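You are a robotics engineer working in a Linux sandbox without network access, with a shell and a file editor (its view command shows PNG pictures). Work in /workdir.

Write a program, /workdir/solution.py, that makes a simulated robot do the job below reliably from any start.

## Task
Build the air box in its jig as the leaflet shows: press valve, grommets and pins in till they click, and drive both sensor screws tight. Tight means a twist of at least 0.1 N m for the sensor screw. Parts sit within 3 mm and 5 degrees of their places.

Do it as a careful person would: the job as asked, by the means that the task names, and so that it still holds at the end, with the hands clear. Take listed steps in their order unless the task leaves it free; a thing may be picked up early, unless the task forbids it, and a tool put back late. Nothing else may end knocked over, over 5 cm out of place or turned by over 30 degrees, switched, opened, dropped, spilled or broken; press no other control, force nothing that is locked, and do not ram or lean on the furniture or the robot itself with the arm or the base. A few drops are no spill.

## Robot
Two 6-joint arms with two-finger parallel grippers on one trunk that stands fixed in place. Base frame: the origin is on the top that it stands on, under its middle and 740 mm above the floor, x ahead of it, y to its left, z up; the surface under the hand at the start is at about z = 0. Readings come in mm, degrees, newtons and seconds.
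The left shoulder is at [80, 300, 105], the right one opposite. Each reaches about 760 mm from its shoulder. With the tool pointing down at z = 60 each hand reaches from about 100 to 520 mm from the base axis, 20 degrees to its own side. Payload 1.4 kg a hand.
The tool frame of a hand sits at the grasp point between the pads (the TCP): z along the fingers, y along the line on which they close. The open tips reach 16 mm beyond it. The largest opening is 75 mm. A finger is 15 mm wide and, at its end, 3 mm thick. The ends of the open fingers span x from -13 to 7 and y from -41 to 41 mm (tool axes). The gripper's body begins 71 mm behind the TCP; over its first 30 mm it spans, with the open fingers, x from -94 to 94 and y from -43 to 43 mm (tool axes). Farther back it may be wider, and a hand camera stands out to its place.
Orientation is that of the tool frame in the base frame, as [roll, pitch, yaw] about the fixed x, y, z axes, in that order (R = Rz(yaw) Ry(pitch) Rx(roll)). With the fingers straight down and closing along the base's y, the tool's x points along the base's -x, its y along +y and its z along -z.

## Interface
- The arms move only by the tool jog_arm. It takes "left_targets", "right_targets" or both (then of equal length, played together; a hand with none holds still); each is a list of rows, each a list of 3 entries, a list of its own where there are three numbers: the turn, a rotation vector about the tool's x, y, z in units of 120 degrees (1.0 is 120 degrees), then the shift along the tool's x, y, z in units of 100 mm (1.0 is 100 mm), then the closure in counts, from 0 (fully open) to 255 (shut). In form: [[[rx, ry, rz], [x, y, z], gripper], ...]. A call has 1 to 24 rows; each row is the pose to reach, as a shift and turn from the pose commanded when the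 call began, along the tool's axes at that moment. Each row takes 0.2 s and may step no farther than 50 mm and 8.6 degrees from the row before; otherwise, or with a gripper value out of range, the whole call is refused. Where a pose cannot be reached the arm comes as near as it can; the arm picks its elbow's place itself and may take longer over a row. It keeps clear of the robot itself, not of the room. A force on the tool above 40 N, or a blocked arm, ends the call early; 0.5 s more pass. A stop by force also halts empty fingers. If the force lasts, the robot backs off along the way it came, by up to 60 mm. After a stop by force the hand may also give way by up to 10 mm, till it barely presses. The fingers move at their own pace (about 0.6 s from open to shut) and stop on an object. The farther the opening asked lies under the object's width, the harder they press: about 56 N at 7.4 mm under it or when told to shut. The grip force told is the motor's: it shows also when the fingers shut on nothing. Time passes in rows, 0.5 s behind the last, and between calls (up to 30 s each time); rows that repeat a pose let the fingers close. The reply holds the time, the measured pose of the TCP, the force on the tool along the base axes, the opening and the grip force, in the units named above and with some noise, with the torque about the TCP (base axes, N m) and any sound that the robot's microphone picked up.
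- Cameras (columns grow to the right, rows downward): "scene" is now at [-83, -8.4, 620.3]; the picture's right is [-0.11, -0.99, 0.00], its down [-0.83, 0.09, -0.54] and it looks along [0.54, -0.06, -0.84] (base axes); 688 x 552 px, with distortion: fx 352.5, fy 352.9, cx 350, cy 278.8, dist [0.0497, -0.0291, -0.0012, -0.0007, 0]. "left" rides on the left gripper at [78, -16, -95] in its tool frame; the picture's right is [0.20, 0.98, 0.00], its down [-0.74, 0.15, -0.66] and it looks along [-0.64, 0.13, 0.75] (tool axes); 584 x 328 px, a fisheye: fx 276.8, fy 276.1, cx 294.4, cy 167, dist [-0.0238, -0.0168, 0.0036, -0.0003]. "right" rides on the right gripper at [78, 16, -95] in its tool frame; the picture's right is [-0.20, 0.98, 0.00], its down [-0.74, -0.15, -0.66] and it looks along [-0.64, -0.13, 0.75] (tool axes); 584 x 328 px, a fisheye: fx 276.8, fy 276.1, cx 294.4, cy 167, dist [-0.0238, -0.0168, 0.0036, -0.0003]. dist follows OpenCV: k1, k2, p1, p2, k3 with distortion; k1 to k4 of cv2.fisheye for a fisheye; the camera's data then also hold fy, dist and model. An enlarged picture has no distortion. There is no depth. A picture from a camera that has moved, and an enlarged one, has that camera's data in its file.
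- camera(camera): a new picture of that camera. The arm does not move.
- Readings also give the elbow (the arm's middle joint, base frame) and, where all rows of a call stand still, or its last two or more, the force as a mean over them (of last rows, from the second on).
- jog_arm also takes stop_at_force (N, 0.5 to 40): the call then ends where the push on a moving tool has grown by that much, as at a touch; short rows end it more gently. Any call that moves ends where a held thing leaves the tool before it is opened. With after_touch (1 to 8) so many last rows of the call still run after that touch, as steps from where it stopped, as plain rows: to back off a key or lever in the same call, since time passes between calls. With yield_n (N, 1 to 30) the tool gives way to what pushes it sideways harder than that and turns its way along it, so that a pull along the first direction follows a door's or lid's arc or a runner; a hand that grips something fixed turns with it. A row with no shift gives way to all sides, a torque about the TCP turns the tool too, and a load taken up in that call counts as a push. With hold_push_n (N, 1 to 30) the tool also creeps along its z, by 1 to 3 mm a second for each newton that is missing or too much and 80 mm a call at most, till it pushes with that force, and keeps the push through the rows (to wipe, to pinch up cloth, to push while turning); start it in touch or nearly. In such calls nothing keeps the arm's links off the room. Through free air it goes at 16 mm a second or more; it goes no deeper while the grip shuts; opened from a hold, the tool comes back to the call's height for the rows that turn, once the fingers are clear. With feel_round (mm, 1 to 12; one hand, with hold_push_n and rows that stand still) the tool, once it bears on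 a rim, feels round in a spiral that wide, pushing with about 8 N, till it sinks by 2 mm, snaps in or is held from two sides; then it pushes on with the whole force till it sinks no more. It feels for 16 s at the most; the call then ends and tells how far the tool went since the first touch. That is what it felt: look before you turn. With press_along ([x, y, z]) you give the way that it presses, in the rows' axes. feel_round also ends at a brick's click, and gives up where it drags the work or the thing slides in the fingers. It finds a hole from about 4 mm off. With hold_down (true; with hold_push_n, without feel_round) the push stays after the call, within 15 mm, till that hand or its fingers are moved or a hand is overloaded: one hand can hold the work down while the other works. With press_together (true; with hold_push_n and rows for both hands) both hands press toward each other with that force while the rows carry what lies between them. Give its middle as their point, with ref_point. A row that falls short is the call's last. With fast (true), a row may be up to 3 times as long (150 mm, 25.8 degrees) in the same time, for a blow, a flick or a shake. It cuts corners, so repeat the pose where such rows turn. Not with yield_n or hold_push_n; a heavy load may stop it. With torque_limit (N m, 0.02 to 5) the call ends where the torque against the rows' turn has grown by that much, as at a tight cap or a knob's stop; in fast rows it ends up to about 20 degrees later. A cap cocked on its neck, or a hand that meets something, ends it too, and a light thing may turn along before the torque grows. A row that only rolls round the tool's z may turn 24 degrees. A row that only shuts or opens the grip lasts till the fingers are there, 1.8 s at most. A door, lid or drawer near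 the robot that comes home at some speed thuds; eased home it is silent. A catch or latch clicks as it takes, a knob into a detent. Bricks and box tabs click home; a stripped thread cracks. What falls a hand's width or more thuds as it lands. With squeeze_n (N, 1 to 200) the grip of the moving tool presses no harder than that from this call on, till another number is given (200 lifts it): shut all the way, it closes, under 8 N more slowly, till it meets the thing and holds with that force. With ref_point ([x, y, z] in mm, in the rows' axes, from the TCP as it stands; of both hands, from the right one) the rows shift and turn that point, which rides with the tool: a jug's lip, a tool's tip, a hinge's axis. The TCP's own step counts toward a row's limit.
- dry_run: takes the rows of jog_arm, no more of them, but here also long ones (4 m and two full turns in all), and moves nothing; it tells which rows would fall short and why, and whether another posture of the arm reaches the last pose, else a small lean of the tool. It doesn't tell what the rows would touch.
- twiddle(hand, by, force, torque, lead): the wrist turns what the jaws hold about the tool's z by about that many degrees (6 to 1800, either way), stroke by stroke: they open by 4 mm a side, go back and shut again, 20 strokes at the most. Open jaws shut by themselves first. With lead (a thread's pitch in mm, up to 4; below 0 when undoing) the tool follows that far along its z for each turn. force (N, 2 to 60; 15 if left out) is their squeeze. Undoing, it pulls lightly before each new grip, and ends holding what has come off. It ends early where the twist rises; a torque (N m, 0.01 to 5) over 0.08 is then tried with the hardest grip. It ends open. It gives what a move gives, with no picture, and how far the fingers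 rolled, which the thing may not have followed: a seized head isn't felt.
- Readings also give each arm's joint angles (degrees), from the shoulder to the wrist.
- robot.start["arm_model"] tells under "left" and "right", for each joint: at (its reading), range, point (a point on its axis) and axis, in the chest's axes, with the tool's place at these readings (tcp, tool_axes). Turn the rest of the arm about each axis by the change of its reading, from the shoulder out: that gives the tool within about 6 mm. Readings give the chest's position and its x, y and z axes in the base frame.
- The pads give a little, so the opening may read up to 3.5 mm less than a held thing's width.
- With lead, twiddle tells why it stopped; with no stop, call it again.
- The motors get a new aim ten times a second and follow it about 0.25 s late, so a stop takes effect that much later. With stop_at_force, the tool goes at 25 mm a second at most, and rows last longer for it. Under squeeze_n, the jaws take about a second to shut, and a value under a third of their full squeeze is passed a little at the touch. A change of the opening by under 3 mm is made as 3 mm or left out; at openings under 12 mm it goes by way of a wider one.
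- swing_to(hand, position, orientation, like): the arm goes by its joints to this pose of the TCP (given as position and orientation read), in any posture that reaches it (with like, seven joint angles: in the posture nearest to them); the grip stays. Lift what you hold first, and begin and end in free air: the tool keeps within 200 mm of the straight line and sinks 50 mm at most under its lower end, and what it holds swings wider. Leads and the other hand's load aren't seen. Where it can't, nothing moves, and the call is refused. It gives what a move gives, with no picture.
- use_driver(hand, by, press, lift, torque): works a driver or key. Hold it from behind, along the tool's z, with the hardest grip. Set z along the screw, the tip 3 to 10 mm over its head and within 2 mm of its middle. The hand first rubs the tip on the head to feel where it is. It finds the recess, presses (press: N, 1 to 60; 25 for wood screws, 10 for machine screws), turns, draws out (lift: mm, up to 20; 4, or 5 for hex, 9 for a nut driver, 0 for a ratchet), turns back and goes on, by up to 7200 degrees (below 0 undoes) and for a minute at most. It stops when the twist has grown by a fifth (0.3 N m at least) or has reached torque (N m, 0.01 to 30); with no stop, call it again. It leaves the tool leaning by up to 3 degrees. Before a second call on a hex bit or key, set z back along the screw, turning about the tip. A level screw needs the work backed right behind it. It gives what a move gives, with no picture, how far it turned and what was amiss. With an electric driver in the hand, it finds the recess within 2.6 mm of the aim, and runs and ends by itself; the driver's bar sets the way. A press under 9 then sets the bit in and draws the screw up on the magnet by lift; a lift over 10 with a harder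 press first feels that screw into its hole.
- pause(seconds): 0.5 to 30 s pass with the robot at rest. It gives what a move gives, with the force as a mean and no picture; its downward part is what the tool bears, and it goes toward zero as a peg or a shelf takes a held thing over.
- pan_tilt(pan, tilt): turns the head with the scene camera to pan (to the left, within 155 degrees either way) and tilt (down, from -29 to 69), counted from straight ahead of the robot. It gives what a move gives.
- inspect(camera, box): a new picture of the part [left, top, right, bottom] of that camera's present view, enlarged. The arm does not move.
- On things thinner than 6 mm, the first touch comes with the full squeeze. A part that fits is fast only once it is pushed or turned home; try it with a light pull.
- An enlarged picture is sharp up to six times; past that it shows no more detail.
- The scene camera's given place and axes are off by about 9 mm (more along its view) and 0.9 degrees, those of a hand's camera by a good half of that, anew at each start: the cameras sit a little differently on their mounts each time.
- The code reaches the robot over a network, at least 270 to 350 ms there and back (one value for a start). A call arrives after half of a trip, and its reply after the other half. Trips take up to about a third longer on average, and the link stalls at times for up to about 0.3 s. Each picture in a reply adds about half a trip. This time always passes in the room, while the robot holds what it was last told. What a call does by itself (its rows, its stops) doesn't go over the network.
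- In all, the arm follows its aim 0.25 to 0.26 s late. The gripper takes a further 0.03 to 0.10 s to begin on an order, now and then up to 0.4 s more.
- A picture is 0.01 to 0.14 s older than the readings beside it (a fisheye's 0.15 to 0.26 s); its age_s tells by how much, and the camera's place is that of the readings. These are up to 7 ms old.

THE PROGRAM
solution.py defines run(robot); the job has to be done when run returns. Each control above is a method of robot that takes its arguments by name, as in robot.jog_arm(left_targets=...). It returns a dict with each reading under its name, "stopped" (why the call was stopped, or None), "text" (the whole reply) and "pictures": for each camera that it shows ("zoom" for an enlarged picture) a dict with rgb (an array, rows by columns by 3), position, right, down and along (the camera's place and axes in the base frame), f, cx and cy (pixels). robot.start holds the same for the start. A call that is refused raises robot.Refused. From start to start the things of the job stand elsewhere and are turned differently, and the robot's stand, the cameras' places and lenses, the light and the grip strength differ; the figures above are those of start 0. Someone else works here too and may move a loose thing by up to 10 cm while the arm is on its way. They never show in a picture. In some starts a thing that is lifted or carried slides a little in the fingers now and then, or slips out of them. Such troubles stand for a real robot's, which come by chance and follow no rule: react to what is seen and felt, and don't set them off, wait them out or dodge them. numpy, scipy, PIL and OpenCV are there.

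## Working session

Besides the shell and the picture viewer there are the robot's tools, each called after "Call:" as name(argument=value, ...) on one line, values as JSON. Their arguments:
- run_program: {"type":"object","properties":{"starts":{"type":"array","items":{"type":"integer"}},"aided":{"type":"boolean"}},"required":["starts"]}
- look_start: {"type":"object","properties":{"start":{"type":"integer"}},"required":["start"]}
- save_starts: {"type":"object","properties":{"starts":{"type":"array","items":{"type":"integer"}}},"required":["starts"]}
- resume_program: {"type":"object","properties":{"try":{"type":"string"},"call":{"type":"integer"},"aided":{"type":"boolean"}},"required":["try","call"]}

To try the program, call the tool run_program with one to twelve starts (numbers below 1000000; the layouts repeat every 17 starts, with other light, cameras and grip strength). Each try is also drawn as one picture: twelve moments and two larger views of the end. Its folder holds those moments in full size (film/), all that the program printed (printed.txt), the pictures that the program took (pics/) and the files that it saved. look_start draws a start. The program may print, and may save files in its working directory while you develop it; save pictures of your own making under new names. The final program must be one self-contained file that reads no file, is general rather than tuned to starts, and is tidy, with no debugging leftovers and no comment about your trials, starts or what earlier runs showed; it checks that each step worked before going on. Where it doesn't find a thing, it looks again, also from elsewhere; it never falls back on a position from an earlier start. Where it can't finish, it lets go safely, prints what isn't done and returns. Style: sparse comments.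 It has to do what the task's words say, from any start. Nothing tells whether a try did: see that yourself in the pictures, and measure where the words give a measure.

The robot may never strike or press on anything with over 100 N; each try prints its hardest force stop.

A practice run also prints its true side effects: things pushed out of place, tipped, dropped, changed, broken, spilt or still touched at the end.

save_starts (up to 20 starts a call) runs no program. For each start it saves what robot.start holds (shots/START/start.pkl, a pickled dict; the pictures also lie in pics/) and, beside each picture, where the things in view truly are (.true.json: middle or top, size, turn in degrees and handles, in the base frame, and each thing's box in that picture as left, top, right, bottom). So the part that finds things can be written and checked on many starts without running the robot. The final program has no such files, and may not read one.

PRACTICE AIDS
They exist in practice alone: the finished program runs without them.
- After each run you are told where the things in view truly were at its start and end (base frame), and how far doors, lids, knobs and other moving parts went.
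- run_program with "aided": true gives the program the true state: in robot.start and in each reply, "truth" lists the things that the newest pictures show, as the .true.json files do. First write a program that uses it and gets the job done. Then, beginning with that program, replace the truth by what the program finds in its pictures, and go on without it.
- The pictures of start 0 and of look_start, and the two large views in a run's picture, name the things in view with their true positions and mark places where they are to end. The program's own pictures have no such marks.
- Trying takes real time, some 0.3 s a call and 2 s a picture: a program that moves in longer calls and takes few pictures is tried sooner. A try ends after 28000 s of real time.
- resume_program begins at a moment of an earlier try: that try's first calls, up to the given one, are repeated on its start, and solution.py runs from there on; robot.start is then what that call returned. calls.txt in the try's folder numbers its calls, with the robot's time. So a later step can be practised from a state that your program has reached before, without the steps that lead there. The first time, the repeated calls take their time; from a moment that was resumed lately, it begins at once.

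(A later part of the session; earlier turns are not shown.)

```bash
cd /workdir && cat src/h_hands.py
```

```text
# ---------------------------------------------------------------- seeing and moving with a hand

SURE = spread((.3, .3, .2, .1, .1, .1))
FIRM = .13
# Where to try next, beside the seat as seen, when a part lands on the rim.
TAPS = [(0, 0), (0, 0), (.9, 0), (-.9, 0), (0, .9), (0, -.9), (1.3, 1.3), (-1.3, -1.3), (1.3, -1.3), (-1.3, 1.3)]


class Lost(Setback):
    """A part is not where it was thought to be."""

    def __init__(self, part):
        super().__init__(f'the {part.kind} is not where it was')
        self.part = part


class Hand(Arm):
    """An arm that knows the bench."""

    def __init__(self, robot, name, bench):
        super().__init__(robot, name)
        self.bench, self.is_parked, self.grey = bench, False, np.zeros(3)
        self.handicap = {kind: np.zeros(len(grips.poses)) for kind, grips in GRIPS.items()}
        self.grip = self.taken = self.grip_width = None
        self.chance = np.random.default_rng(1)

    def call(self, control, **arguments):
        try:
            super().call(control, **arguments)
        except Stopped as stop:
            if self.held and 'left the tool' in str(stop):
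                self.lose()
            raise

    def lose(self):
        part, self.held = self.held, None
        raise Lost(part)

    def around(self):
        """All that may hide something from the camera."""
        if self.held:
            self.held.T = self.T @ self.grip
        return self.bench.things + [Thing(fingers_shape(self.width), self.T)]

    def load(self):
        if self.held:
            shape = self.held.shape
            return apply(self.grip, shape.points[::1 + len(shape.points) // 150])

    def high(self, azimuth):
        """A posture above all things, as near to this azimuth as the pole allows."""
        return np.array([self.side * max(self.side * azimuth, -40), -5, 85, 65, 0, 0.])

    def travel(self, goal, opening=None, then=()):
        """Goes to these readings along a way that is clear, provided that the postures then are allowed as well."""
        if np.isnan([goal, *then]).any():
            raise Setback('out of reach')
        if self.is_parked:
            self.is_parked = False
            self.play([self.high(self.q[0]), self.high(goal[0])])
        widest = max(self.width, opening or 0)
        chain = route(self, self.q, goal, self.bench.ground(self.held), widest, self.load())
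        if chain is None:
            raise Setback('no clear way')
        pace = 26 if self.held and self.held.kind in LARGE else 38

        def eased(length):
            t = np.linspace(0, 1, math.ceil(length / pace + 2.5) + 1)[1:]
            ramp = min(.5, 2.5 / len(t))
            return length * np.interp(t, *zip(*[(u, np.clip(u, 0, ramp) ** 2 / (2 * ramp) + np.clip(u - ramp, 0, None)
                                                 - np.clip(u - 1 + ramp, 0, None) ** 2 / (2 * ramp))
                                                for u in np.linspace(0, 1, 50)])) / (1 - ramp)

        path = resample(chain, eased)[0]
        self.check(np.array([*path[::-1 - len(path) // 12][::-1], *then]), widest)
        self.steer(path, rest=3, opening=opening)

    def rise(self, height):
        self.steer(climb(self, self.q, np.linspace(0, height, 5)[1:])[1:])

    def park(self):
        """Swings the arm out of the head's view."""
        if not self.is_parked:
            try:
                self.travel(self.high(self.q[0]))
            except Setback:
                self.rise(80)
            self.play([self.high(self.q[0]), self.high(145 * self.side), np.array([145 * self.side, 25, 60, 85, 0, 0])])
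            self.is_parked = True

    def find_eye(self, views):
        """Where the camera sits on the hand, from how the open fingers show in it."""
        fingers = Thing(fingers_shape(self.width), inv(self.eye))
        fingers.cov = spread((8, 8, 12, .7, .7, .7))
        for view in views:
            view.T = pose()
        if len(views) == 1:
            starts = []
            for depth in range(-20, 21, 4):
                fingers.T = shifted(inv(self.given_eye), inv(self.given_eye)[:3, 3] * depth / 125)
                points, tangents = views[0].visible(fingers, (), 200)
                shifts = np.c_[grid(16, 1.), np.zeros(len(grid(16, 1.)))]
                scores = views[0].scores(apply(fingers.T, points), tangents @ fingers.T[:3, :3].T, shifts, 3)
                starts.append((scores.max(), shifted(fingers.T, shifts[scores.argmax()])))
            fit_best(views[0], fingers, (), [T for _, T in sorted(starts, key=lambda s: -s[0])[:4]])
        fingers.T = pose(fingers.T[:3, 3], inv(self.given_eye)[:3, :3])
        refine([(view, fingers) for view in views], [fingers], (), (3, 2, 1.5, 1, 1))
        self.eye = inv(fingers.T)
        return views[-1].support(fingers)[0]

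    def landmarks(self, view, others, unsure=()):
        return [t for t in self.bench.all(*PLATES, *LARGE)
                if t is not self.held and t not in unsure and len(view.visible(t, others)[0]) > 30]

    def lock_on(self, view, others, unsure):
        """Brings the camera near to its true pose, from several starts unless one of them fits well."""
        start, results = view.T, []
        view.cov = view.cov + spread((1.5, 1.5, 1.5, .25, .25, .25))
        doubt = math.sqrt(np.linalg.eigvalsh(view.cov[3:, 3:]).max())
        for k, view.T in enumerate([start] + scattered(start, .6 * view.cov, 8)):
            marks = self.landmarks(view, others, unsure)
            if marks:
                if k:
                    aim_view(view, marks, others, 4 * doubt + .5, np.linspace(-2, 2, 5) * min(doubt, 2.5))
                refine([(view, t) for t in marks], [view], others, (8, 5, 5, 3, 3, 1.5)[2 * (doubt < .7):] + (1.5,), [start])
                scores = np.array([view.support(t, others, 1.5 + (doubt > .7)) for t in marks])
                results.append((np.average(scores[:, 0], weights=scores[:, 1] + 1) + .02 * (k == 0), view.T))
            if not results or max(r[0] for r in results) > (.65 if k > 1 else .72 if k else .85):
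                break
        view.T = max(results, key=lambda r: r[0])[1] if results else start

    def locate(self, view, others, unsure=()):
        """Fits the camera and the large things in view to one another; gives those that were seen."""
        view.T, view.cov, _ = self.camera()
        prior = view.T
        self.lock_on(view, others, unsure)
        if self.calibrated:
            self.P[self.LOCAL, self.LOCAL] += np.diag(between(prior, view.T) ** 2) / 2
        view.cov, marks = self.camera()[1], self.landmarks(view, others, unsure)
        while marks:
            free = [view] + marks
            before = [x.T for x in free]
            cov = refine([(view, t) for t in marks], free, others, means=[prior] + before[1:])
            seen = [t for t in marks if view.support(t, others)[0] > .45]
            if len(seen) == len(marks):
                self.learn(view.T, cov[:6, :6])
                for k, t in enumerate(marks, 1):
                    t.cov = cov[6 * k:6 * k + 6, 6 * k:6 * k + 6] * .9 + .1 * t.cov + .3 * SURE
                break
            for x, T in zip(free, before):
                x.T = T
            marks = seen
        view.T = self.camera()[0]
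        return marks

    def outlooks(self, points, farthest):
        """Postures high over the bench, and which of the points the camera would have before it in each."""
        q = self.chance.uniform((-60, -10, 60, 35, -40, -90), (100, 50, 140, 82, 40, 90), (3000, 6)) * (self.side, 1, 1, 1, 1, 1)
        q = q[self.bench.ground().clearance(self, q, OPEN, care=3) > 45]
        cameras = self.frames(q)[-1] @ self.eye
        p = (points - cameras[:, None, :3, 3]) @ cameras[:, :3, :3]
        return q, (norm(p[..., :2], axis=2) < .5 * p[..., 2]) & (p[..., 2] < farthest)

    def calibrate(self):
        """Looks at the large things from several postures, until the hand's true place is known."""
        views, good = [], 0
        q, shown = self.outlooks(np.vstack([apply(t.T, t.shape.points[::len(t.shape.points) // 40])
                                            for t in self.bench.all(*PLATES, *LARGE)]), 430)
        counts = np.sort(shown.sum(1))[::-1]
        q = q[np.argsort(-shown.sum(1))[:np.clip(np.sum(counts > .4 * counts[0]), 12, 150)]]
        for _ in range(9):
            gains = [np.linalg.slogdet(J @ self.P @ J.T + SURE)[1] for J in (self.model(x)[1] for x in q)]
            k = np.argmax(gains - norm(q - self.q, axis=1) / 80)
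            self.travel(q[k], OPEN)
            q = np.delete(q, k, 0)
            view = self.picture(self.T[:3, 3])
            if self.find_eye(views + [view]) > .5:
                views.append(view)
                good += bool(self.locate(view, self.around()))
            if good >= 4:
                self.calibrated = True
                return
        raise Setback(f'the {self.name} hand does not find itself in its pictures')

    def look(self, *unsure):
        """A picture of what lies before the fingers, with the hand's place and its load's fitted to it."""
        view = self.picture(self.T[:3, 3])
        self.grey = grey_point(view, self.grey)
        if self.held:
            self.see_grip(view)
        self.locate(view, self.around(), unsure)
        return view

    def sweep(self, points):
        """Looks for the missing small parts at these points; gives the points that the hand cannot see."""
        q, shown = self.outlooks(points, 330)
        worth = np.ones(len(points))
        while (shown @ worth).max(initial=0) > 6 and any(map(self.bench.missing, SMALL)):
            k = np.argmax(shown @ worth / (1 + norm(q - self.q, axis=1) / 300))
            self.travel(q[k], OPEN)
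            view, others = self.look(), self.around()
            self.bench.find_table(from_above(view, coloured(view, 'mat', self.grey)))
            self.bench.find_small([view], self.picture, self.grey, others[-1:])
            worth[shown[k]] *= .4 * hidden(view.T[:3, 3], points[shown[k]], others)
            shown[k] = False
        return points[worth > 0]

    def close_up(self, part, view):
        """Screws are too small and dull for the whole picture."""
        return self.picture(part.middle, 45) if part.kind == 'screw' else view

    def see_grip(self, view):
        """Finds how the load sits between the fingers, starting from how it was taken."""
        part, others = self.held, self.around()
        if self.width < self.grip_width - 4.5:
            self.lose()
        if len(view.visible(part, others)[0]) < .6 * len(view.visible(part, others[-1:])[0]):
            return
        view = self.close_up(part, view)
        between_pads, part.T = self.T @ pose(PAD, rx(-90)), self.T @ self.taken
        before, lever = part.T, carried(part.T[:3, 3] - apply(self.T, PAD))
        part.cov = lever @ spread((1.5, .7, 1.5, 1.5, 3, 1.5), self.T) @ lever.T
        starts = [before] + best_of(search(view, part, others, 3, (-3, 0, 3), 2, between_pads), 2)
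        support = fit_best(view, part, others, starts, .005)
        if support < .75:
            starts, part.T = [part.T], before
            turns = np.arange(-60, 61, 3 if part.kind in LARGE else 6)
            starts += best_of(search(view, part, others, 12, turns, 5, between_pads), 5)
            support = fit_best(view, part, others, starts, .01)
        if support > .45:
            ray, moved = unit(part.middle - view.T[:3, 3]), part.middle - apply(before, part.shape.middle)
            slid = norm(np.r_[np.cross(ray, moved), between(before, part.T)[3:] / 2]) > 3.5
            if part.kind not in LARGE and not slid:
                # One picture tells little of how far away a small thing is.
                part.T = shifted(part.T, -.75 * (ray @ moved) * ray)
            self.grip = inv(self.T) @ part.T
            self.taken = self.grip if slid else self.taken
        self.around()

    def see_part(self, part):
        """Finds a loose part again near where it was; tells whether it lies much as was thought."""
        view = self.close_up(part, self.look(part))
        others, large, before = self.around(), part.kind in LARGE, part.T
        part.cov = spread((3, 3, 1, .3, .3, 2) if large else (3, 3, .6, 1.5, 1.5, 8))
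        upright = part.kind in HEADS and abs(part.T[2, 2]) > .95
        turns = [0] if upright else (-4, -2, 0, 2, 4) if large else range(-30, 31, 6)
        support = fit_best(view, part, others, best_of(search(view, part, others, 10, turns, 3), 3))
        if support < .8 and not large:
            rival, match = self.bench.match(view, part.kind, view.project(apply(before, part.shape.middle)),
                                            self.bench.ground(*self.bench.loose(*SMALL)), [t for t in others if t is not part])
            if rival > support + .05:
                support, part.T = rival, match.T
        if support < .5:
            part.T = before
            self.bench.mistakes.append(part.middle)
            raise Lost(part)
        if large:
            self.locate(view, others)
        return angle(part.T[:3, 2], before[:3, 2]) < 15 and norm(between(before, part.T)[:3]) < 15

    def vantage(self, part):
        """The cost and the readings of the best posture for seeing a part from aslant."""
        T = pose(part.middle * (1, 1, 0) + (apply(part.T, part.shape.corners)[:, 2].max() + 30) * UP)
        costs = grip_costs(self, part.kind, T, self.bench.ground(), lift=0, grips=TOUCHES)
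        tools = (T @ TOUCHES.turns[None] @ TOUCHES.poses[:, None])[np.isfinite(costs)]
        if not len(tools):
            return np.inf, None
        q, eyes = self.reach(tools), (tools @ self.eye)[:, :3, 3]
        costs = (costs[np.isfinite(costs)] / 2 + np.abs([angle(eye - part.middle, UP) - 45 for eye in eyes]) / 8
                 + norm(q - self.q, axis=1) / 150)
        points = apply(part.T, part.shape.points[::1 + len(part.shape.points) // 60])
        points = points[points[:, 2] > part.middle[2]]
        others = [t for t in self.bench.things if t is not part]
        for k, index in enumerate(np.argsort(costs)):
            costs[index] += 8 * (hidden(eyes[index], points, others).mean() if k < 40 else 1)
        return costs.min(), q[costs.argmin()]

    def gauge(self, part, home):
        """Measures how far a part is off its place, as a nudge; it is lost if it is not in its seat at all."""
        view, before = self.close_up(part, self.look(part)), part.T
        others, round_ = self.around(), part.kind in HEADS
        part.cov = spread((.4, .4, 4, 1.5, 1.5, .1) if round_ else (1.5, 1.5, 3, 1.5, 1.5, 1.5))
        starts = [raised(home, height) for height in (0, 2, 4, 7, 11, 16)]
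        if not round_:
            part.T = home
            starts += best_of(search(view, part, others, 6, (-3, 0, 3), 2), 2)
        if fit_best(view, part, others, starts, .003) < .5:
            part.T = before
            raise Lost(part)
        return between(home, part.T)

    def tool_for(self, part, T, G, width, push=0., lift=30., stay=.001):
        """The best tool pose for holding a part by the grip G with the part at T; stay is the cost of a degree's turn."""
        grips = Grips([(G, width, 0.)], GRIPS[part.kind].angles)
        costs = grip_costs(self, part.kind, T, self.bench.ground(part), push, lift, grips, 3.5)[0]
        costs += [stay * norm(between(self.T, T @ turn @ G)[3:]) for turn in grips.turns]
        if not np.isfinite(costs.min()):
            raise Setback(f'no room for the hand at the {part.kind}')
        return T @ grips.turns[costs.argmin()] @ G

    def way_in(self, part, tool, width):
        """The tool's pose, shifted aside if need be, and the opening that keep the fingers farthest from a part."""
        spares = opening_for(part.kind, width) - width - np.array([0, 3.5, 7])
        gaps, tools, openings = map(np.array, zip(*[
            (gap, tool @ pose((0, side * (spare / 2 - gap), 0)), width + spare)
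            for spare in spares for gap in np.linspace(spare / 2, .4, 6) for side in (1, -1)]))
        ground, q = self.bench.ground(part), self.reach(tools)
        k = np.argmax(gaps - sum(9 * ~(ground.clearance(self, q, openings, care=care) > -3) for care in (0, -1)))
        return tools[k], openings[k]

    def pick(self, part, k):
        """Takes a part up by its k-th grip, unless it turns out to lie otherwise than planned."""
        G, width = GRIPS[part.kind].poses[k], GRIPS[part.kind].widths[k]
        tool = self.tool_for(part, part.T, G, width)
        above = max(30, apply(part.T, part.shape.corners)[:, 2].max() + 12 - apply(tool, TIP)[:, 2].min())
        self.travel(climb(self, self.joints(tool), [above])[1], opening_for(part.kind, width), [self.joints(tool)])
        if not self.see_part(part):
            return False
        tool, opening = self.way_in(part, self.tool_for(part, part.T, G, width, stay=.1), width)
        self.line(raised(tool, above - 16), opening=opening)
        self.settle(raised(tool, above - 16), weights=np.diag([1, 1, .3, .3, .3, .3]), within=1, tries=2)
        self.line(tool, 7)
        self.settle(tool, weights=np.diag([1, 1, 1, .3, .3, .3]), within=1, tries=2)
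        off = between(inv(G), inv(self.T) @ tool @ inv(G)) * (1, 0, 1, 0, 1, 0)
        self.shut()
        if not width - 4 < self.width < width + 3:
            self.let_go()
            raise Lost(part)
        self.held, self.grip_width = part, width
        self.grip = self.taken = nudged(inv(G), off)
        self.rise(28)
        self.look()
        return True

    def shut(self):
        """Shuts the fingers; their knock on a thin wall may stop the call."""
        try:
            self.fingers(0)
        except Stopped:
            self.fingers(0)

    def let_go(self, rise=30):
        part, self.held = self.held, None
        if part:
            part.T = self.T @ self.grip
        self.bench.jostle()
        self.fingers(max(self.width + 7, 12))
        self.rise(rise)

    def set_down(self, T):
        part = self.held
        tool = self.tool_for(part, T, inv(self.grip), self.grip_width)
        self.travel(self.joints(raised(tool, 22)), then=[self.joints(tool)])
        self.look()
        tool = self.tool_for(part, T, inv(self.grip), self.grip_width, stay=.1)
        self.line(raised(tool, 5), 8)
        self.settle(raised(tool, 5), weights=np.diag([.3, .3, 1, .4, .4, .1]), within=1, tries=2)
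        self.line(raised(tool, -1), 3)
        self.let_go()
        part.T = T

    def insert(self, host, seat, goal):
        """Puts the held part into its seat, presses it as hard as the grip allows, and lets go."""
        part = self.held
        tool = self.tool_for(part, goal, inv(self.grip), self.grip_width, seat.push, seat.lift)
        place = inv(host.T) @ goal
        self.travel(self.joints(raised(tool, seat.lift)), then=[self.joints(tool)])
        for aside in TAPS:
            tool = self.hover(host, shifted(place, (*aside, 0)), seat.depth)
            landed = height = self.enter(tool, seat.depth)
            clicked = False
            if seat.push and height < 8.5:
                clicked = self.press(tool, part.T[:3, 3], seat.push)
                height = self.T[2, 3] - tool[2, 3]
            if height < min(5.5, seat.depth - 2.8):
                self.let_go(min(seat.lift + 10, 30))
                return clicked
            if part.kind not in LARGE:
                self.feel_rim(seat.depth - .6 - landed)
            self.bench.jostle()
            self.line(raised(tool, seat.depth + 4), free=False)
        raise Setback(f'the {part.kind} does not go in')

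    def feel_rim(self, higher):
        """The load met the rim this much later than foreseen, so it is nearer to the camera than it looked."""
        ray = unit(apply(self.grip, self.held.shape.middle) - self.eye[:3, 3])
        rise = self.T[2, :3] @ ray
        self.grip = self.taken = shifted(self.grip, np.clip(higher, -2, 2) * rise / (rise ** 2 + .15) * ray)

    def hover(self, host, place, depth):
        """Brings the held part just over the mouth of its seat; gives the tool's pose with the part home."""
        part = self.held
        weights = np.diag([1, 1, .25, 1, 1, 1.3] if part.kind in LARGE else [1, 1, .25, .2, .2, .02 if part.kind in HEADS else .4])
        for attempt in range(4):
            self.look()
            tool = self.tool_for(part, host.T @ place, inv(self.grip), self.grip_width, lift=depth + 3, stay=.3)
            q = self.joints(raised(tool, depth - 2))
            q[1] += 5.5 / jacobian(self.frames(q), tool[:3, 3])[2, 1]
            above, tip = self.model(q)[0], apply(self.grip, (0, 0, part.shape.corners[:, 2].min()))
            if attempt and norm(weights @ between(self.T @ pose(tip), above @ pose(tip))) < .8:
                break
            if norm(between(self.T, above)[:3]) > 3:
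                self.line(above, 8)
            self.settle(above, tip, weights)
        return tool

    def enter(self, tool, depth):
        """Lowers the held part from over the mouth of its seat, at first with one joint alone; gives how high it stays."""
        sink = (tool[2, 3] + depth - 5 - self.T[2, 3]) / jacobian(self.frames(self.q), tool[:3, 3])[2, 1]
        with suppress(Stopped):
            self.steer([self.q + (0, sink * k / 3, 0, 0, 0, 0) for k in (1, 2, 3)], free=False)
            if self.held.kind in LARGE or self.T[2, 3] - tool[2, 3] < depth - 2:
                self.line(raised(tool, -1.5), 4, free=False)
        self.around()
        return self.T[2, 3] - tool[2, 3]

    def press(self, tool, point, most):
        """Pushes a point of the tool straight down, harder and harder, until something clicks; tells whether it did."""
        q, self.sounds = self.joints(tool), ''
        with suppress(Stopped):
            for force in np.linspace(0, most, math.ceil(most / 7) + 1)[1:]:
                self.steer([q], rest=3, free=False, push=wind_up(self.frames(q), -force * UP, point))
                if re.search('snap|click', self.sounds):
                    break
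        self.steer([self.q], rest=0, free=False)
        return bool(re.search('snap|click', self.sounds))

    def touch_for(self, part, force):
        """The cost and the pose of the shut fingers for pressing on a part's top."""
        T = pose(apply(part.T, TOPS[part.kind]))
        costs = grip_costs(self, part.kind, T, self.bench.ground(), force, 15, TOUCHES, 2.5)
        k, s = np.unravel_index(costs.argmin(), costs.shape)
        return costs[k, s], T @ TOUCHES.turns[s] @ TOUCHES.poses[k]

    def push_down(self, part, force):
        tool = self.touch_for(part, force)[1]
        self.travel(self.joints(raised(tool, 14)), 0, [self.joints(tool)])
        self.look()
        self.line(raised(tool, 4), 6)
        self.settle(raised(tool, 4), TIP[:2].mean(0), np.diag([1, 1, .3, .1, .1, .1]), .8, 3)
        self.line(raised(tool, -1), 3, free=False)
        clicked = self.press(raised(tool, -1), apply(part.T, TOPS[part.kind]), force)
        self.bench.jostle()
        self.rise(25)
        return clicked

    def turn_screw(self, cover, hole, tools, height, strokes, push):
        """Turns a screw whose head is this high over the flange, stroke by stroke; tells whether it got tight."""
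        tools = inv(cover.T) @ tools
        middle = len(tools) // 2
        self.travel(climb(self, self.joints(cover.T @ tools[middle]), [height + 16])[1], ROUND_SCREW)
        self.look()
        tools, foot = cover.T @ tools, apply(cover.T, (*hole, FLANGE))
        self.line(raised(tools[middle], height + 7))
        self.settle(raised(tools[middle], height + 7), apply(inv(tools[middle]), foot), np.diag([1, 1, .3, .3, .3, .1]), .6, 4)
        tools = tools[np.linspace(0, len(tools) - 1, math.ceil(len(tools) / 1.75)).round().astype(int)]
        level = np.array([self.joints(T) for T in tools])
        up = np.array([self.joints(raised(T, 1)) for T in tools]) - level
        newton = np.array([wind_up(self.frames(q), -UP, foot) for q in level])
        sinks, idle, firm = (angle(tools[0, :3, 1], tools[-1, :3, 1]) - 6) / 360, None, 0
        try:
            for _ in range(strokes):
                riding = height < 4
                path, bear = level + up * (0 if riding else height - 3.5), newton * 2.5 * riding
                if idle is None:
                    self.steer([path[len(path) // 2]], free=False)
                    self.steer(path[len(path) // 2:], rest=0, free=False)
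                    self.stroke(path, bear, bear, ROUND_SCREW)
                    idle = self.twist
                self.stroke(path, bear, bear if riding else newton * push, 0)
                if not 7 < self.width < 11.5:
                    break
                firm = firm + 1 if riding and self.twist - idle > FIRM else 0
                if firm == 3:
                    return True
                height = max(0, height - sinks)
            return False
        finally:
            self.steer([self.q], rest=0, free=False)
            self.fingers(ROUND_SCREW)
            self.rise(20)

    def stroke(self, path, bear, push, opening):
        """From the end of a path: opens, goes back along it, closes to an opening and follows it again."""
        ways = np.sign(np.gradient(path, axis=0))
        back = [q + self.lag(-way) + b for q, way, b in zip(path, ways, bear)][::-1]
        ahead = [q + self.lag(way) + p for q, way, p in zip(path, ways, push)]
        eased = [path[-1] + self.lag(0) + bear[-1]] * 2
        self.play(eased + back[1:] + back[-1:] * 2 + ahead[1:] + ahead[-1:] * 2,
                  [self.opening] + [ROUND_SCREW] * (len(path) + 1) + [opening] * (len(path) + 2))
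```

```bash
cd /workdir && cat src/i_job.py dev/h.py
```

```text
# ---------------------------------------------------------------- the job

class Job:
    def __init__(self, robot):
        self.bench = Bench(robot)
        self.hands = [Hand(robot, name, self.bench) for name in ('left', 'right')]
        self.hand, self.offered, self.seated = None, {}, {}

    def steps(self):
        return ([('find the parts', self.take_stock)]
                + [(f'fit the {seat.kind}', partial(self.fit, seat)) for seat in SEATS]
                + [('tighten a screw', partial(self.tighten, seat)) for seat in SEATS if seat.kind == 'screw'])

    def persist(self, step, tries=8):
        """Does a step, starting afresh with a look at the bench whenever it goes wrong; tells whether it got done."""
        for attempt in range(tries):
            try:
                if attempt:
                    self.recover()
                    self.bench.survey()
                step()
                return True
            except Setback as setback:
                print('Setback:', setback)
                if isinstance(setback, Lost):
                    self.forget(setback.part)
        return False

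    def forget(self, part):
        self.seated = {seat: p for seat, p in self.seated.items() if p is not part}
        self.bench.things = [t for t in self.bench.things if t is not part]
        self.bench.fitted = list(self.seated.values())

    def recover(self):
        """Puts down what is held and takes both arms away."""
        for hand in self.hands:
            if hand.held:
                self.put_away(hand)
            hand.park()

    def finish(self):
        """Leaves the hands empty and clear, whatever else went wrong."""
        for hand in self.hands:
            for _ in range(3):
                with suppress(Setback):
                    if hand.held:
                        self.put_away(hand)
            for _ in range(3):
                with suppress(Setback):
                    hand.park()

    def put_away(self, hand):
        part = hand.held
        hand.rise(15)
        hand.look()
        ground, grips = self.bench.ground(part), Grips([(inv(hand.grip), hand.grip_width, 0.)], GRIPS[part.kind].angles)
        places = [(cost, T) for cost, T, _, _ in self.spots(part)]
        places += [(10, shifted(resting(part.kind, rz(yaw) @ part.T[:3, :3]), T[:3, 3] * (1, 1, 0)))
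                   for _, T in places[::8] for yaw in (0, 45, -45, 90, -90)]
        if not places:
            raise Setback('no bare place on the bench')
        hand.set_down(min(places, key=lambda p: p[0] + norm(between(part.T, p[1])) / 200
                          + grip_costs(hand, part.kind, p[1], ground, grips=grips, slack=3).min())[1])

    def use(self, hand):
        """Clears the bench for this hand; tells whether it was ready for work."""
        self.hand = hand
        for other in self.hands:
            if other is not hand:
                other.park()
        if hand.calibrated:
            return True
        hand.calibrate()
        return False

    def best_hand(self, option):
        """The hand with the cheapest (cost, plan), made ready, and its plan."""
        while True:
            (cost, plan), hand = min(((option(h), h) for h in self.hands), key=lambda o: o[0][0] + (o[1] is not self.hand))
            if not np.isfinite(cost):
                raise Setback('neither hand can get there')
            if self.use(hand):
                return hand, plan

    def watch(self, part):
        hand, q = self.best_hand(lambda h: h.vantage(part))
        hand.travel(q, 30)
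        return hand

    def take_stock(self):
        self.recover()
        self.bench.survey()
        for screw in self.bench.loose('screw'):
            self.watch(screw).see_part(screw)

    def sweep(self, where):
        """Looks with the hands for missing parts, at the chosen ones of the points that are not plainly bare."""
        points = SPOTS[::3, ::3][~self.bench.mat[::3, ::3]]
        points = points[(points[:, 0] > 30) & (norm(np.abs(points[:, :2]) - (60, 300), axis=1) < 560)]
        points[:, 2] = self.bench.ground().height(points) + 6
        points = points[where(points) & (points[:, 2] < 30)]
        for hand in sorted(self.hands, key=lambda h: -h.side * self.bench.one('jig').T[1, 3]):
            if len(points) > 6 and any(map(self.bench.missing, SMALL)):
                self.use(hand)
                points = hand.sweep(points)

    def home(self, seat):
        return self.bench.one(seat.host).T @ pose(seat.at)

    def goals(self, seat):
        """Ways into a seat: straight, and for parts with a long shank also a little tilted."""
        home, tip = self.home(seat), pose((0, 0, SHAPES[seat.kind].corners[:, 2].min()))
        tilts = [rot(rz(a) @ (6, 0, 0)) for a in range(0, 360, 45) if seat.kind in ('pin', 'screw')]
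        return [(0, home, seat.push, seat.lift)] + [(9, home @ tip @ pose(R=R) @ inv(tip), seat.push, seat.lift) for R in tilts]

    def finished_box(self):
        """What is yet to stand in the jig."""
        things = {'jig': self.bench.one('jig')}
        for seat in SEATS:
            things[seat.kind] = Thing(SHAPES[seat.kind], things[seat.host].T @ pose(seat.at), seat.kind)
        return [things[kind] for kind in (*LARGE, 'sensor')]

    def stops(self, part):
        ground = self.bench.ground(part, extra=self.finished_box())
        spots = free_spots(ground, self.bench.mat, min(part.shape.radius, 85), self.hands, self.bench.one('jig').T[:2, 3])
        return [(release, rest) for release, rest in stops_for(part.kind, spots)
                if ground.height(apply(rest, part.shape.points), 2).max() < 1]

    def plan(self, part, goals):
        return cheapest_way(self.hands, part.kind, part.T, goals, self.stops(part), self.bench.ground(part), self.hand)

    def fetch(self, parts, goals):
        """Takes up the part that is easiest to bring to one of the goals; gives the hand and that goal's pose."""
        for _ in range(10):
            ways = [(way, part) for part in parts if (way := self.plan(part, goals()))]
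            if not ways:
                raise Setback(f'no way to move the {parts[0].kind}')
            (_, ((hand, k, T), *later)), part = min(ways, key=lambda w: w[0][0])
            parts = [part]
            if self.use(hand):
                blame = np.exp(-.1 * (np.arange(len(hand.handicap[part.kind])) - k) ** 2)
                hand.handicap[part.kind] += 3 * blame
                taken = hand.pick(part, k)
                hand.handicap[part.kind] -= 3 * blame
                if taken and not later:
                    return hand, T
                if taken:
                    hand.set_down(T)
                    hand.see_part(part)
        raise Setback(f'the {parts[0].kind} does not come to lie as needed')

    def in_the_way(self):
        """The small parts that lie on the jig, or so near that the box would bar the way to them."""
        jig, box = self.bench.one('jig'), self.finished_box()
        for part in self.bench.loose(*SMALL):
            beside = np.abs(apply(inv(jig.T), part.middle)[:2]) - (148, 88)
            if np.all(beside < 8):
                yield part
            elif np.all(beside < 120):
                now, then = (min(grip_costs(hand, part.kind, part.T, ground, slack=2.5).min() for hand in self.hands)
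                             for ground in (self.bench.ground(part), self.bench.ground(part, extra=box)))
                if then > now + 3:
                    yield part

    def make_room(self):
        self.sweep(lambda points: np.all(np.abs(apply(inv(self.bench.one('jig').T), points)[:, :2]) < (190, 130), 1))
        for part in list(self.in_the_way()):
            hand, T = self.fetch([part], partial(self.spots, part))
            hand.set_down(T)
            hand.see_part(part)

    def spots(self, part):
        return [(4 * (not np.allclose(release, rest)), release, 0, 30) for release, rest in self.stops(part)]

    def candidates(self, kind):
        """The loose parts of a kind, searched for if none is known."""
        if not self.bench.loose(kind):
            self.recover()
            self.bench.survey()
        if not self.bench.loose(kind) and kind in SMALL:
            self.sweep(lambda points: points[:, 0] < 660)
        if not self.bench.loose(kind):
            self.bench.mat[:] = False
            raise Setback(f'no {kind} is to be seen')
        return self.bench.loose(kind)

    def fit(self, seat):
        if seat in self.seated:
            return
        if seat.host != 'jig' and not self.bench.all(seat.host):
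            raise Setback(f'the {seat.host} is missing')
        if seat.kind == 'housing':
            self.make_room()
        part, clicked = self.offered.pop(seat, None), False
        if part not in self.bench.things:
            hand, goal = self.fetch(self.candidates(seat.kind), partial(self.goals, seat))
            part = hand.held
            clicked = hand.insert(self.bench.one(seat.host), seat, goal)
        self.offered[seat] = part
        self.secure(part, seat, clicked)
        self.seated[seat] = part
        self.bench.fitted.append(part)

    def secure(self, part, seat, clicked):
        """Makes sure that a part is home, pressing on its top if it is not."""
        for force in (28, 36, 44, 0):
            hand, home = self.watch(part), self.home(seat)
            if seat.kind == 'filter' and home[:3, 0] @ part.T[:3, 0] < 0:
                home = home @ pose(R=rz(180))
            off = hand.gauge(part, home)
            high = off[2] + norm(off[3:5]) * DEG * part.shape.radius / 2 * (seat.kind not in HEADS)
            askew = norm(off[:2]) > 3 or abs(off[5]) > 4
            if not askew and high < 1.5 and (clicked or seat.push < 20 or force != 28):
                part.T = pose(part.T[:3, 3] - off[2] * UP, rz(off[5]) @ home[:3, :3])
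                part.cov = spread((.7, .7, .3, .15, .15, .4))
                return
            if askew or not force:
                break
            force = force if seat.push else force / 3
            hand, _ = self.best_hand(lambda h: h.touch_for(part, force))
            clicked |= hand.push_down(part, force)
        del self.offered[seat]
        raise Setback(f'the {seat.kind} is not home')

    def tighten(self, seat):
        """Turns a screw down with the fingers, checking now and then that it sinks."""
        self.fit(seat)
        screw, cover, hole = self.seated[seat], self.bench.one('cover'), seat.at[:2]
        height, push, tight = seat.at[2] - FLANGE, 5, False
        for _ in range(14):
            before, height = height, self.watch(screw).gauge(screw, cover.T @ pose((*hole, FLANGE)))[2]
            if tight and height < 1:
                return
            if height > 6 and before - height < .3:
                push = min(push + 2, 12)
            foot, ground = apply(cover.T, (*hole, FLANGE)), self.bench.ground(screw)
            hand, tools = self.best_hand(lambda h: widest_stroke(h, foot, ground))
            turn = 500 if height > 6 else 900 if height > 3.5 else 360 * height + 500
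            tight = hand.turn_screw(cover, hole, tools, max(height, 0), math.ceil(turn / (4 * len(tools) - 10)), push)
        raise Setback('the screw does not get tight')


def run(robot):
    job = Job(robot)
    steps = job.steps()
    while steps and job.persist(steps[0][1]):
        del steps[0]
    job.finish()
    print('Not done:', ', '.join(name for name, _ in steps)) if steps else print('The air box is built.')
"""dev harness: logging, overlays, checkpoints"""
from lay import *
import os,time,gzip,traceback,resource
T0=time.time(); R_=[None]
def fm(x):
    if isinstance(x,np.ndarray): return '['+' '.join(f'{v:.1f}' for v in x.ravel())+']'
    if isinstance(x,(float,np.floating)): return f'{x:.2f}'
    return str(x)
def log(*a):
    with open('log.txt','a') as f: print(f'{R_[0].n if R_[0] else 0:4d}',*map(fm,a),file=f)
def things_of(r):
    t=r.get('truth',[]); return t.get('things',[]) if isinstance(t,dict) else t
class Rec:
    def __init__(s,robot): s.robot=robot; s.start=robot.start; s.Refused=robot.Refused; s.n=0; s.last=robot.start; s.truth=[]; s.t=0; R_[0]=s
    def __getattr__(s,n):
        def f(**k):
            s.n+=1
            r=getattr(s.robot,n)(**k); s.last=r; s.t=r.get('time_s',s.t)
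            if n in('inspect','camera'): s.truth=things_of(r)
            return r
        return f
def tr(part,T=None):
    """truth minus belief"""
    T=part.T if T is None else T; m=apply(T,part.shape.middle)
    c=[t for t in R_[0].truth if NAMES.get(t['name'])==part.kind]
    if not c: return ''
    t=min(c,key=lambda t:norm(np.array(t['centre'])-m))
    tilt=angle(T[:3,2],UP)
    yaw='' if part.kind in HEADS else f" dyaw {wrap(t['yaw']-heading(T[:3,0])):.0f}"
    return f"TRUE-est {fm(np.array(t['centre'])-m)} tilt {t['tilt']}/{tilt:.0f}{yaw}"
def snap(hand,view,tag):
    os.makedirs('ov',exist_ok=True); o=hand.around()
    cv2.imwrite(f'ov/{view.n:04d}_{tag}.jpg',overlay(view,[t for t in hand.bench.things if t.kind in SHAPES and t.kind not in('pole','base')]+o[-1:],o,1.4)[...,::-1],[1,85])
def around(cls,name,before=None,after=None):
    f=getattr(cls,name)
    def g(self,*a,**k):
        x=before(self,*a,**k) if before else None
        try: r=f(self,*a,**k)
        except Exception as e:
            if after: after(self,e,x,*a,**k)
            raise
        if after: after(self,r,x,*a,**k)
        return r
    setattr(cls,name,g)
def instrument(robot):
    ok=lambda r: not isinstance(r,Exception)
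    around(Hand,'locate',lambda s,v,*a: s.camera()[0],lambda s,r,T,v,o,*a: ok(r) and log('      locate',s.name[0],between(T,v.T),*[f'{x.kind[:3]}{v.support(x,o)[0]:.2f}' for x in r]))
    def pic(s,v,x,*a):
        if not ok(v): return
        v.n=robot.n; s._v=v; os.makedirs('st',exist_ok=True)
        d={k:getattr(s,k) for k in ('name','x','P','q','way','eye','given_eye','grip','taken','grip_width','width','grey')}
        B=s.bench
        pickle.dump(dict(arm=d,held=B.things.index(s.held) if s.held else None,things=[(t.kind,t.T,t.cov,t in B.fitted) for t in B.things],truth=robot.truth,pic=dict(f=v.f,cx=v.c[0]+.5,cy=v.c[1]+.5)),open(f'st/{v.n:04d}.pkl','wb'))
    around(Arm,'picture',None,pic)
    around(Hand,'look',None,lambda s,r,x,*a: ok(r) and not a and snap(s,r,s.name[0]+'_look'))
    def seen(s,r,T,p):
        log('    see',p.kind,r if not ok(r) or not r else '',between(T,p.T),'sup',s._v.support(p,s.around())[0],tr(p)); snap(s,s._v,s.name[0]+'_see')
    around(Hand,'see_part',lambda s,p:p.T,seen)
    def gauged(s,r,x,p,home):
        log('    gauge',p.kind,r,'sup',s._v.support(p,s.around())[0],tr(p)); snap(s,s._v,s.name[0]+'_gauge')
    around(Hand,'gauge',None,gauged)
    around(Hand,'see_grip',lambda s,v:s.grip,lambda s,r,G,v: (log('    grip',between(G,s.grip),'sup',s._v.support(s.held,s.around())[0] if s.held else r,'w',s.width,tr(s.held,s.T@s.grip) if s.held else ''),s._v is not v and snap(s,s._v,s.name[0]+'_grip')))
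    around(Arm,'settle',None,lambda s,r,x,*a,**k: log('      settle',r))
    around(Hand,'find_eye',None,lambda s,r,x,v: log('      eye',r,between(s.given_eye,s.eye)))
    around(Hand,'calibrate',lambda s: log('  calibrate',s.name))
    around(Hand,'sweep',lambda s,p: log('  sweep',s.name,len(p),[k for k in SMALL if s.bench.missing(k)]))
    around(Hand,'pick',lambda s,p,k: log('  pick',s.name,p.kind,'k',k,'at',p.middle,'tilt',round(angle(p.T[:3,2],UP))),lambda s,r,x,p,k: r is not True and log('  pick ->',r,'w',s.width))
    around(Hand,'way_in',None,lambda s,r,x,p,tool,w: ok(r) and log('    way_in lean',round(angle(tool[:3,2],-UP)),'aside',norm(r[0][:3,3]-tool[:3,3]),'spare',r[1]-w))
    around(Hand,'shut',None,lambda s,r,x: log('    shut',s.width))
    around(Hand,'set_down',lambda s,T: log('  set_down',T[:3,3],'tilt',round(angle(T[:3,2],UP))))
    around(Hand,'insert',lambda s,h,seat,g: log('  insert',seat.kind,'tilt',round(angle(g[:3,2],UP))))
    around(Hand,'enter',None,lambda s,r,x,tool,d: log('    enter',r,between(tool,s.T),s.sounds))
    around(Hand,'press',None,lambda s,r,x,tool,p,most: log('    press',most,r,between(tool,s.T),s.sounds))
    around(Hand,'push_down',lambda s,p,f: log('  push_down',s.name,p.kind,f))
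    around(Hand,'turn_screw',lambda s,c,h,t,height,n,push: log('  turn_screw',s.name,'h',height,'strokes',n,'window',4*len(t),'push',push),lambda s,r,*a: log('  turn_screw ->',r))
    around(Hand,'stroke',None,lambda s,r,*a: log('      stroke w',s.width,'M',s.twist))
    around(Job,'plan',lambda *a: time.process_time(),lambda s,r,t,p,g: log('      plan',p.kind,p.middle,f'{time.process_time()-t:.1f}s',*([r[0]]+[f"{a.name[0]}{angle(GRIPS[p.kind].poses[k][:3,2],-UP):.0f}" for a,k,T in r[1]] if r and ok(r) else [r])))
    def surveyed(s,r,x):
        log('  survey',r or '',*[f'MISSING {k}' for k in (*PLATES,*LARGE,*SMALL) if s.missing(k)])
        full=robot.truth
        for t in s.loose(*LARGE,*SMALL):
            robot.truth=s._truth; d=tr(t)
            c=[u for u in s._truth if NAMES.get(u['name'])==t.kind]
            if not c or min(norm(np.array(u['centre'])-t.middle) for u in c)>3: log('    found',t.kind,t.middle,d)
    around(Bench,'survey',None,surveyed)
    around(Bench,'find_table',lambda s,m: setattr(s,'_truth',robot.truth))
    def called(s,r,x,*a,**k):
        ex=[l for l in robot.last['text'].splitlines() if not l.startswith(('left_','right_','time_s','chest','head','truth','left joints','right joints'))]
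        if ex or not ok(r): log('    TEXT',str(ex[:3])[:200],r or '')
    around(Arm,'call',None,called)
    around(Job,'recover',lambda s: log('  recover'))
    import builtins; p=builtins.print
    def pr(*a,**k):
        if 'file' not in k:
            log('!!',*a)
            if sys.exc_info()[1]: log('   at',*[f.name for f in traceback.extract_tb(sys.exc_info()[2]) if f.name!='g'])
        p(*a,**k)
    builtins.print=pr

import glob as G
def rundir(run): return f'/workdir/runs/{run}' if isinstance(run,str) else sorted(G.glob(f'/workdir/runs/*_start{run}'))[-1]
def picfile(run,n):
    run=rundir(run); calls=[int(l.split()[0]) for l in open(run+'/calls.txt') if 'inspect' in l]
    files=sorted(G.glob(run+'/pics/*_zoom.png'),key=lambda f:int(os.path.basename(f).split('_')[0]))
    return files[calls.index(n)-len(calls)]
def restore(run,n):
    file=picfile(run,n); run=rundir(run)
    d=pickle.load(open(f'{run}/st/{n:04d}.pkl','rb'))
    class R: start=pickle.load(open('/workdir/shots/0/start.pkl','rb'))
    job=Job(R); b=job.bench; b.things=[]
    for k,T,c,f in d['things']:
        t=Thing(SHAPES[k],T,k); t.cov=c; b.things.append(t)
        if f: b.fitted.append(t)
    h=job.hands[d['arm']['name']=='right']; h.__dict__.update(d['arm']); h.held=b.things[d['held']] if d['held'] is not None else None
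    p=d['pic']; p['rgb']=cv2.imread(file)[...,::-1].copy()
    def picture(*a):
        v=View(p,None); v.T,v.cov,_=h.camera(); h._v=v; return v
    h.picture=picture; R_[0]=R; R.truth=d['truth']; R.n=n; h.job=job
    return h,picture()

class _P(pickle.Pickler):
    def persistent_id(s,o):
        if isinstance(o,Rec): return 'robot'
        if isinstance(o,Shape):
            for k,v in SHAPES.items():
                if v is o: return k
        if isinstance(o,View): return 'none'
def checkpoint(robot,job,i):
    os.makedirs('cp',exist_ok=True)
    for t in job.bench.things: t.relief=None
    with gzip.open(f'cp/{i}.pkl','wb',1) as f: _P(f).dump((job,robot.n))
def load(robot,path):
    class U(pickle.Unpickler):
        def persistent_load(s,k): return robot if k=='robot' else None if k=='none' else SHAPES[k]
    return U(gzip.open(path)).load()
def verdict(robot):
    T=things_of(robot.inspect(camera='scene',box=[0,0,688,552]))
    s=int(os.getcwd().split('start')[-1].split('_')[0]); dx,dy=SHIFT[s%17]
    for t in T:
        if t['name'] in NAMES: log('END',NAMES[t['name']],np.array(t['centre'])-(335+dx,-100+dy,0),t['yaw'],t['tilt'],t['foot_top_z'])
def mosaic(robot,job):
    if not robot.start.get('truth'): return
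    s=int(os.getcwd().split('start')[-1].split('_')[0]); f=f'/workdir/mos/{s}.pkl'
    if any(int(os.path.basename(g)[:-4])%17==s%17 for g in G.glob('/workdir/mos/*.pkl')): return
    job.recover(); tiles=[]; T=[]
    for b in [[0,0,688,552]]+[[x,y,x+120,y+96] for x in np.linspace(0,568,6).tolist() for y in (182,274,365,456)]:
        r=robot.inspect(camera='scene',box=b); p=dict(r['pictures']['zoom']); p['rgb']=cv2.imencode('.png',p['rgb'])[1]; tiles.append((b,p)); T+=things_of(r)
    pickle.dump(dict(start=robot.start,truth=T,tiles=tiles),open(f,'wb'))
def main(robot,cp=None,last=99,skip=()):
    robot=Rec(robot); first=0
    if cp: job,robot.n=load(robot,cp); first=int(os.path.basename(cp)[:-4])
    else: job=Job(robot)
    instrument(robot)
    try:
        for i,(name,step) in list(enumerate(job.steps()))[first:last+1]:
            if i in skip: continue
            if i==0: mosaic(robot,job)
            checkpoint(robot,job,i)
            log('STEP',i,name,f'robot {robot.t:.0f}s real {time.time()-T0:.0f}s cpu {time.process_time():.0f}s mem {resource.getrusage(0).ru_maxrss//1024}')
            if not job.persist(step,TRIES[0]): log('GAVE UP',name); break
        else: checkpoint(robot,job,i+1); log('STEP',i+1,'end',f'robot {robot.t:.0f}s real {time.time()-T0:.0f}s cpu {time.process_time():.0f}s')
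        if last==99: job.finish(); verdict(robot)
    except Exception: log('CRASH',traceback.format_exc()[-1500:])
TRIES=[4]
```

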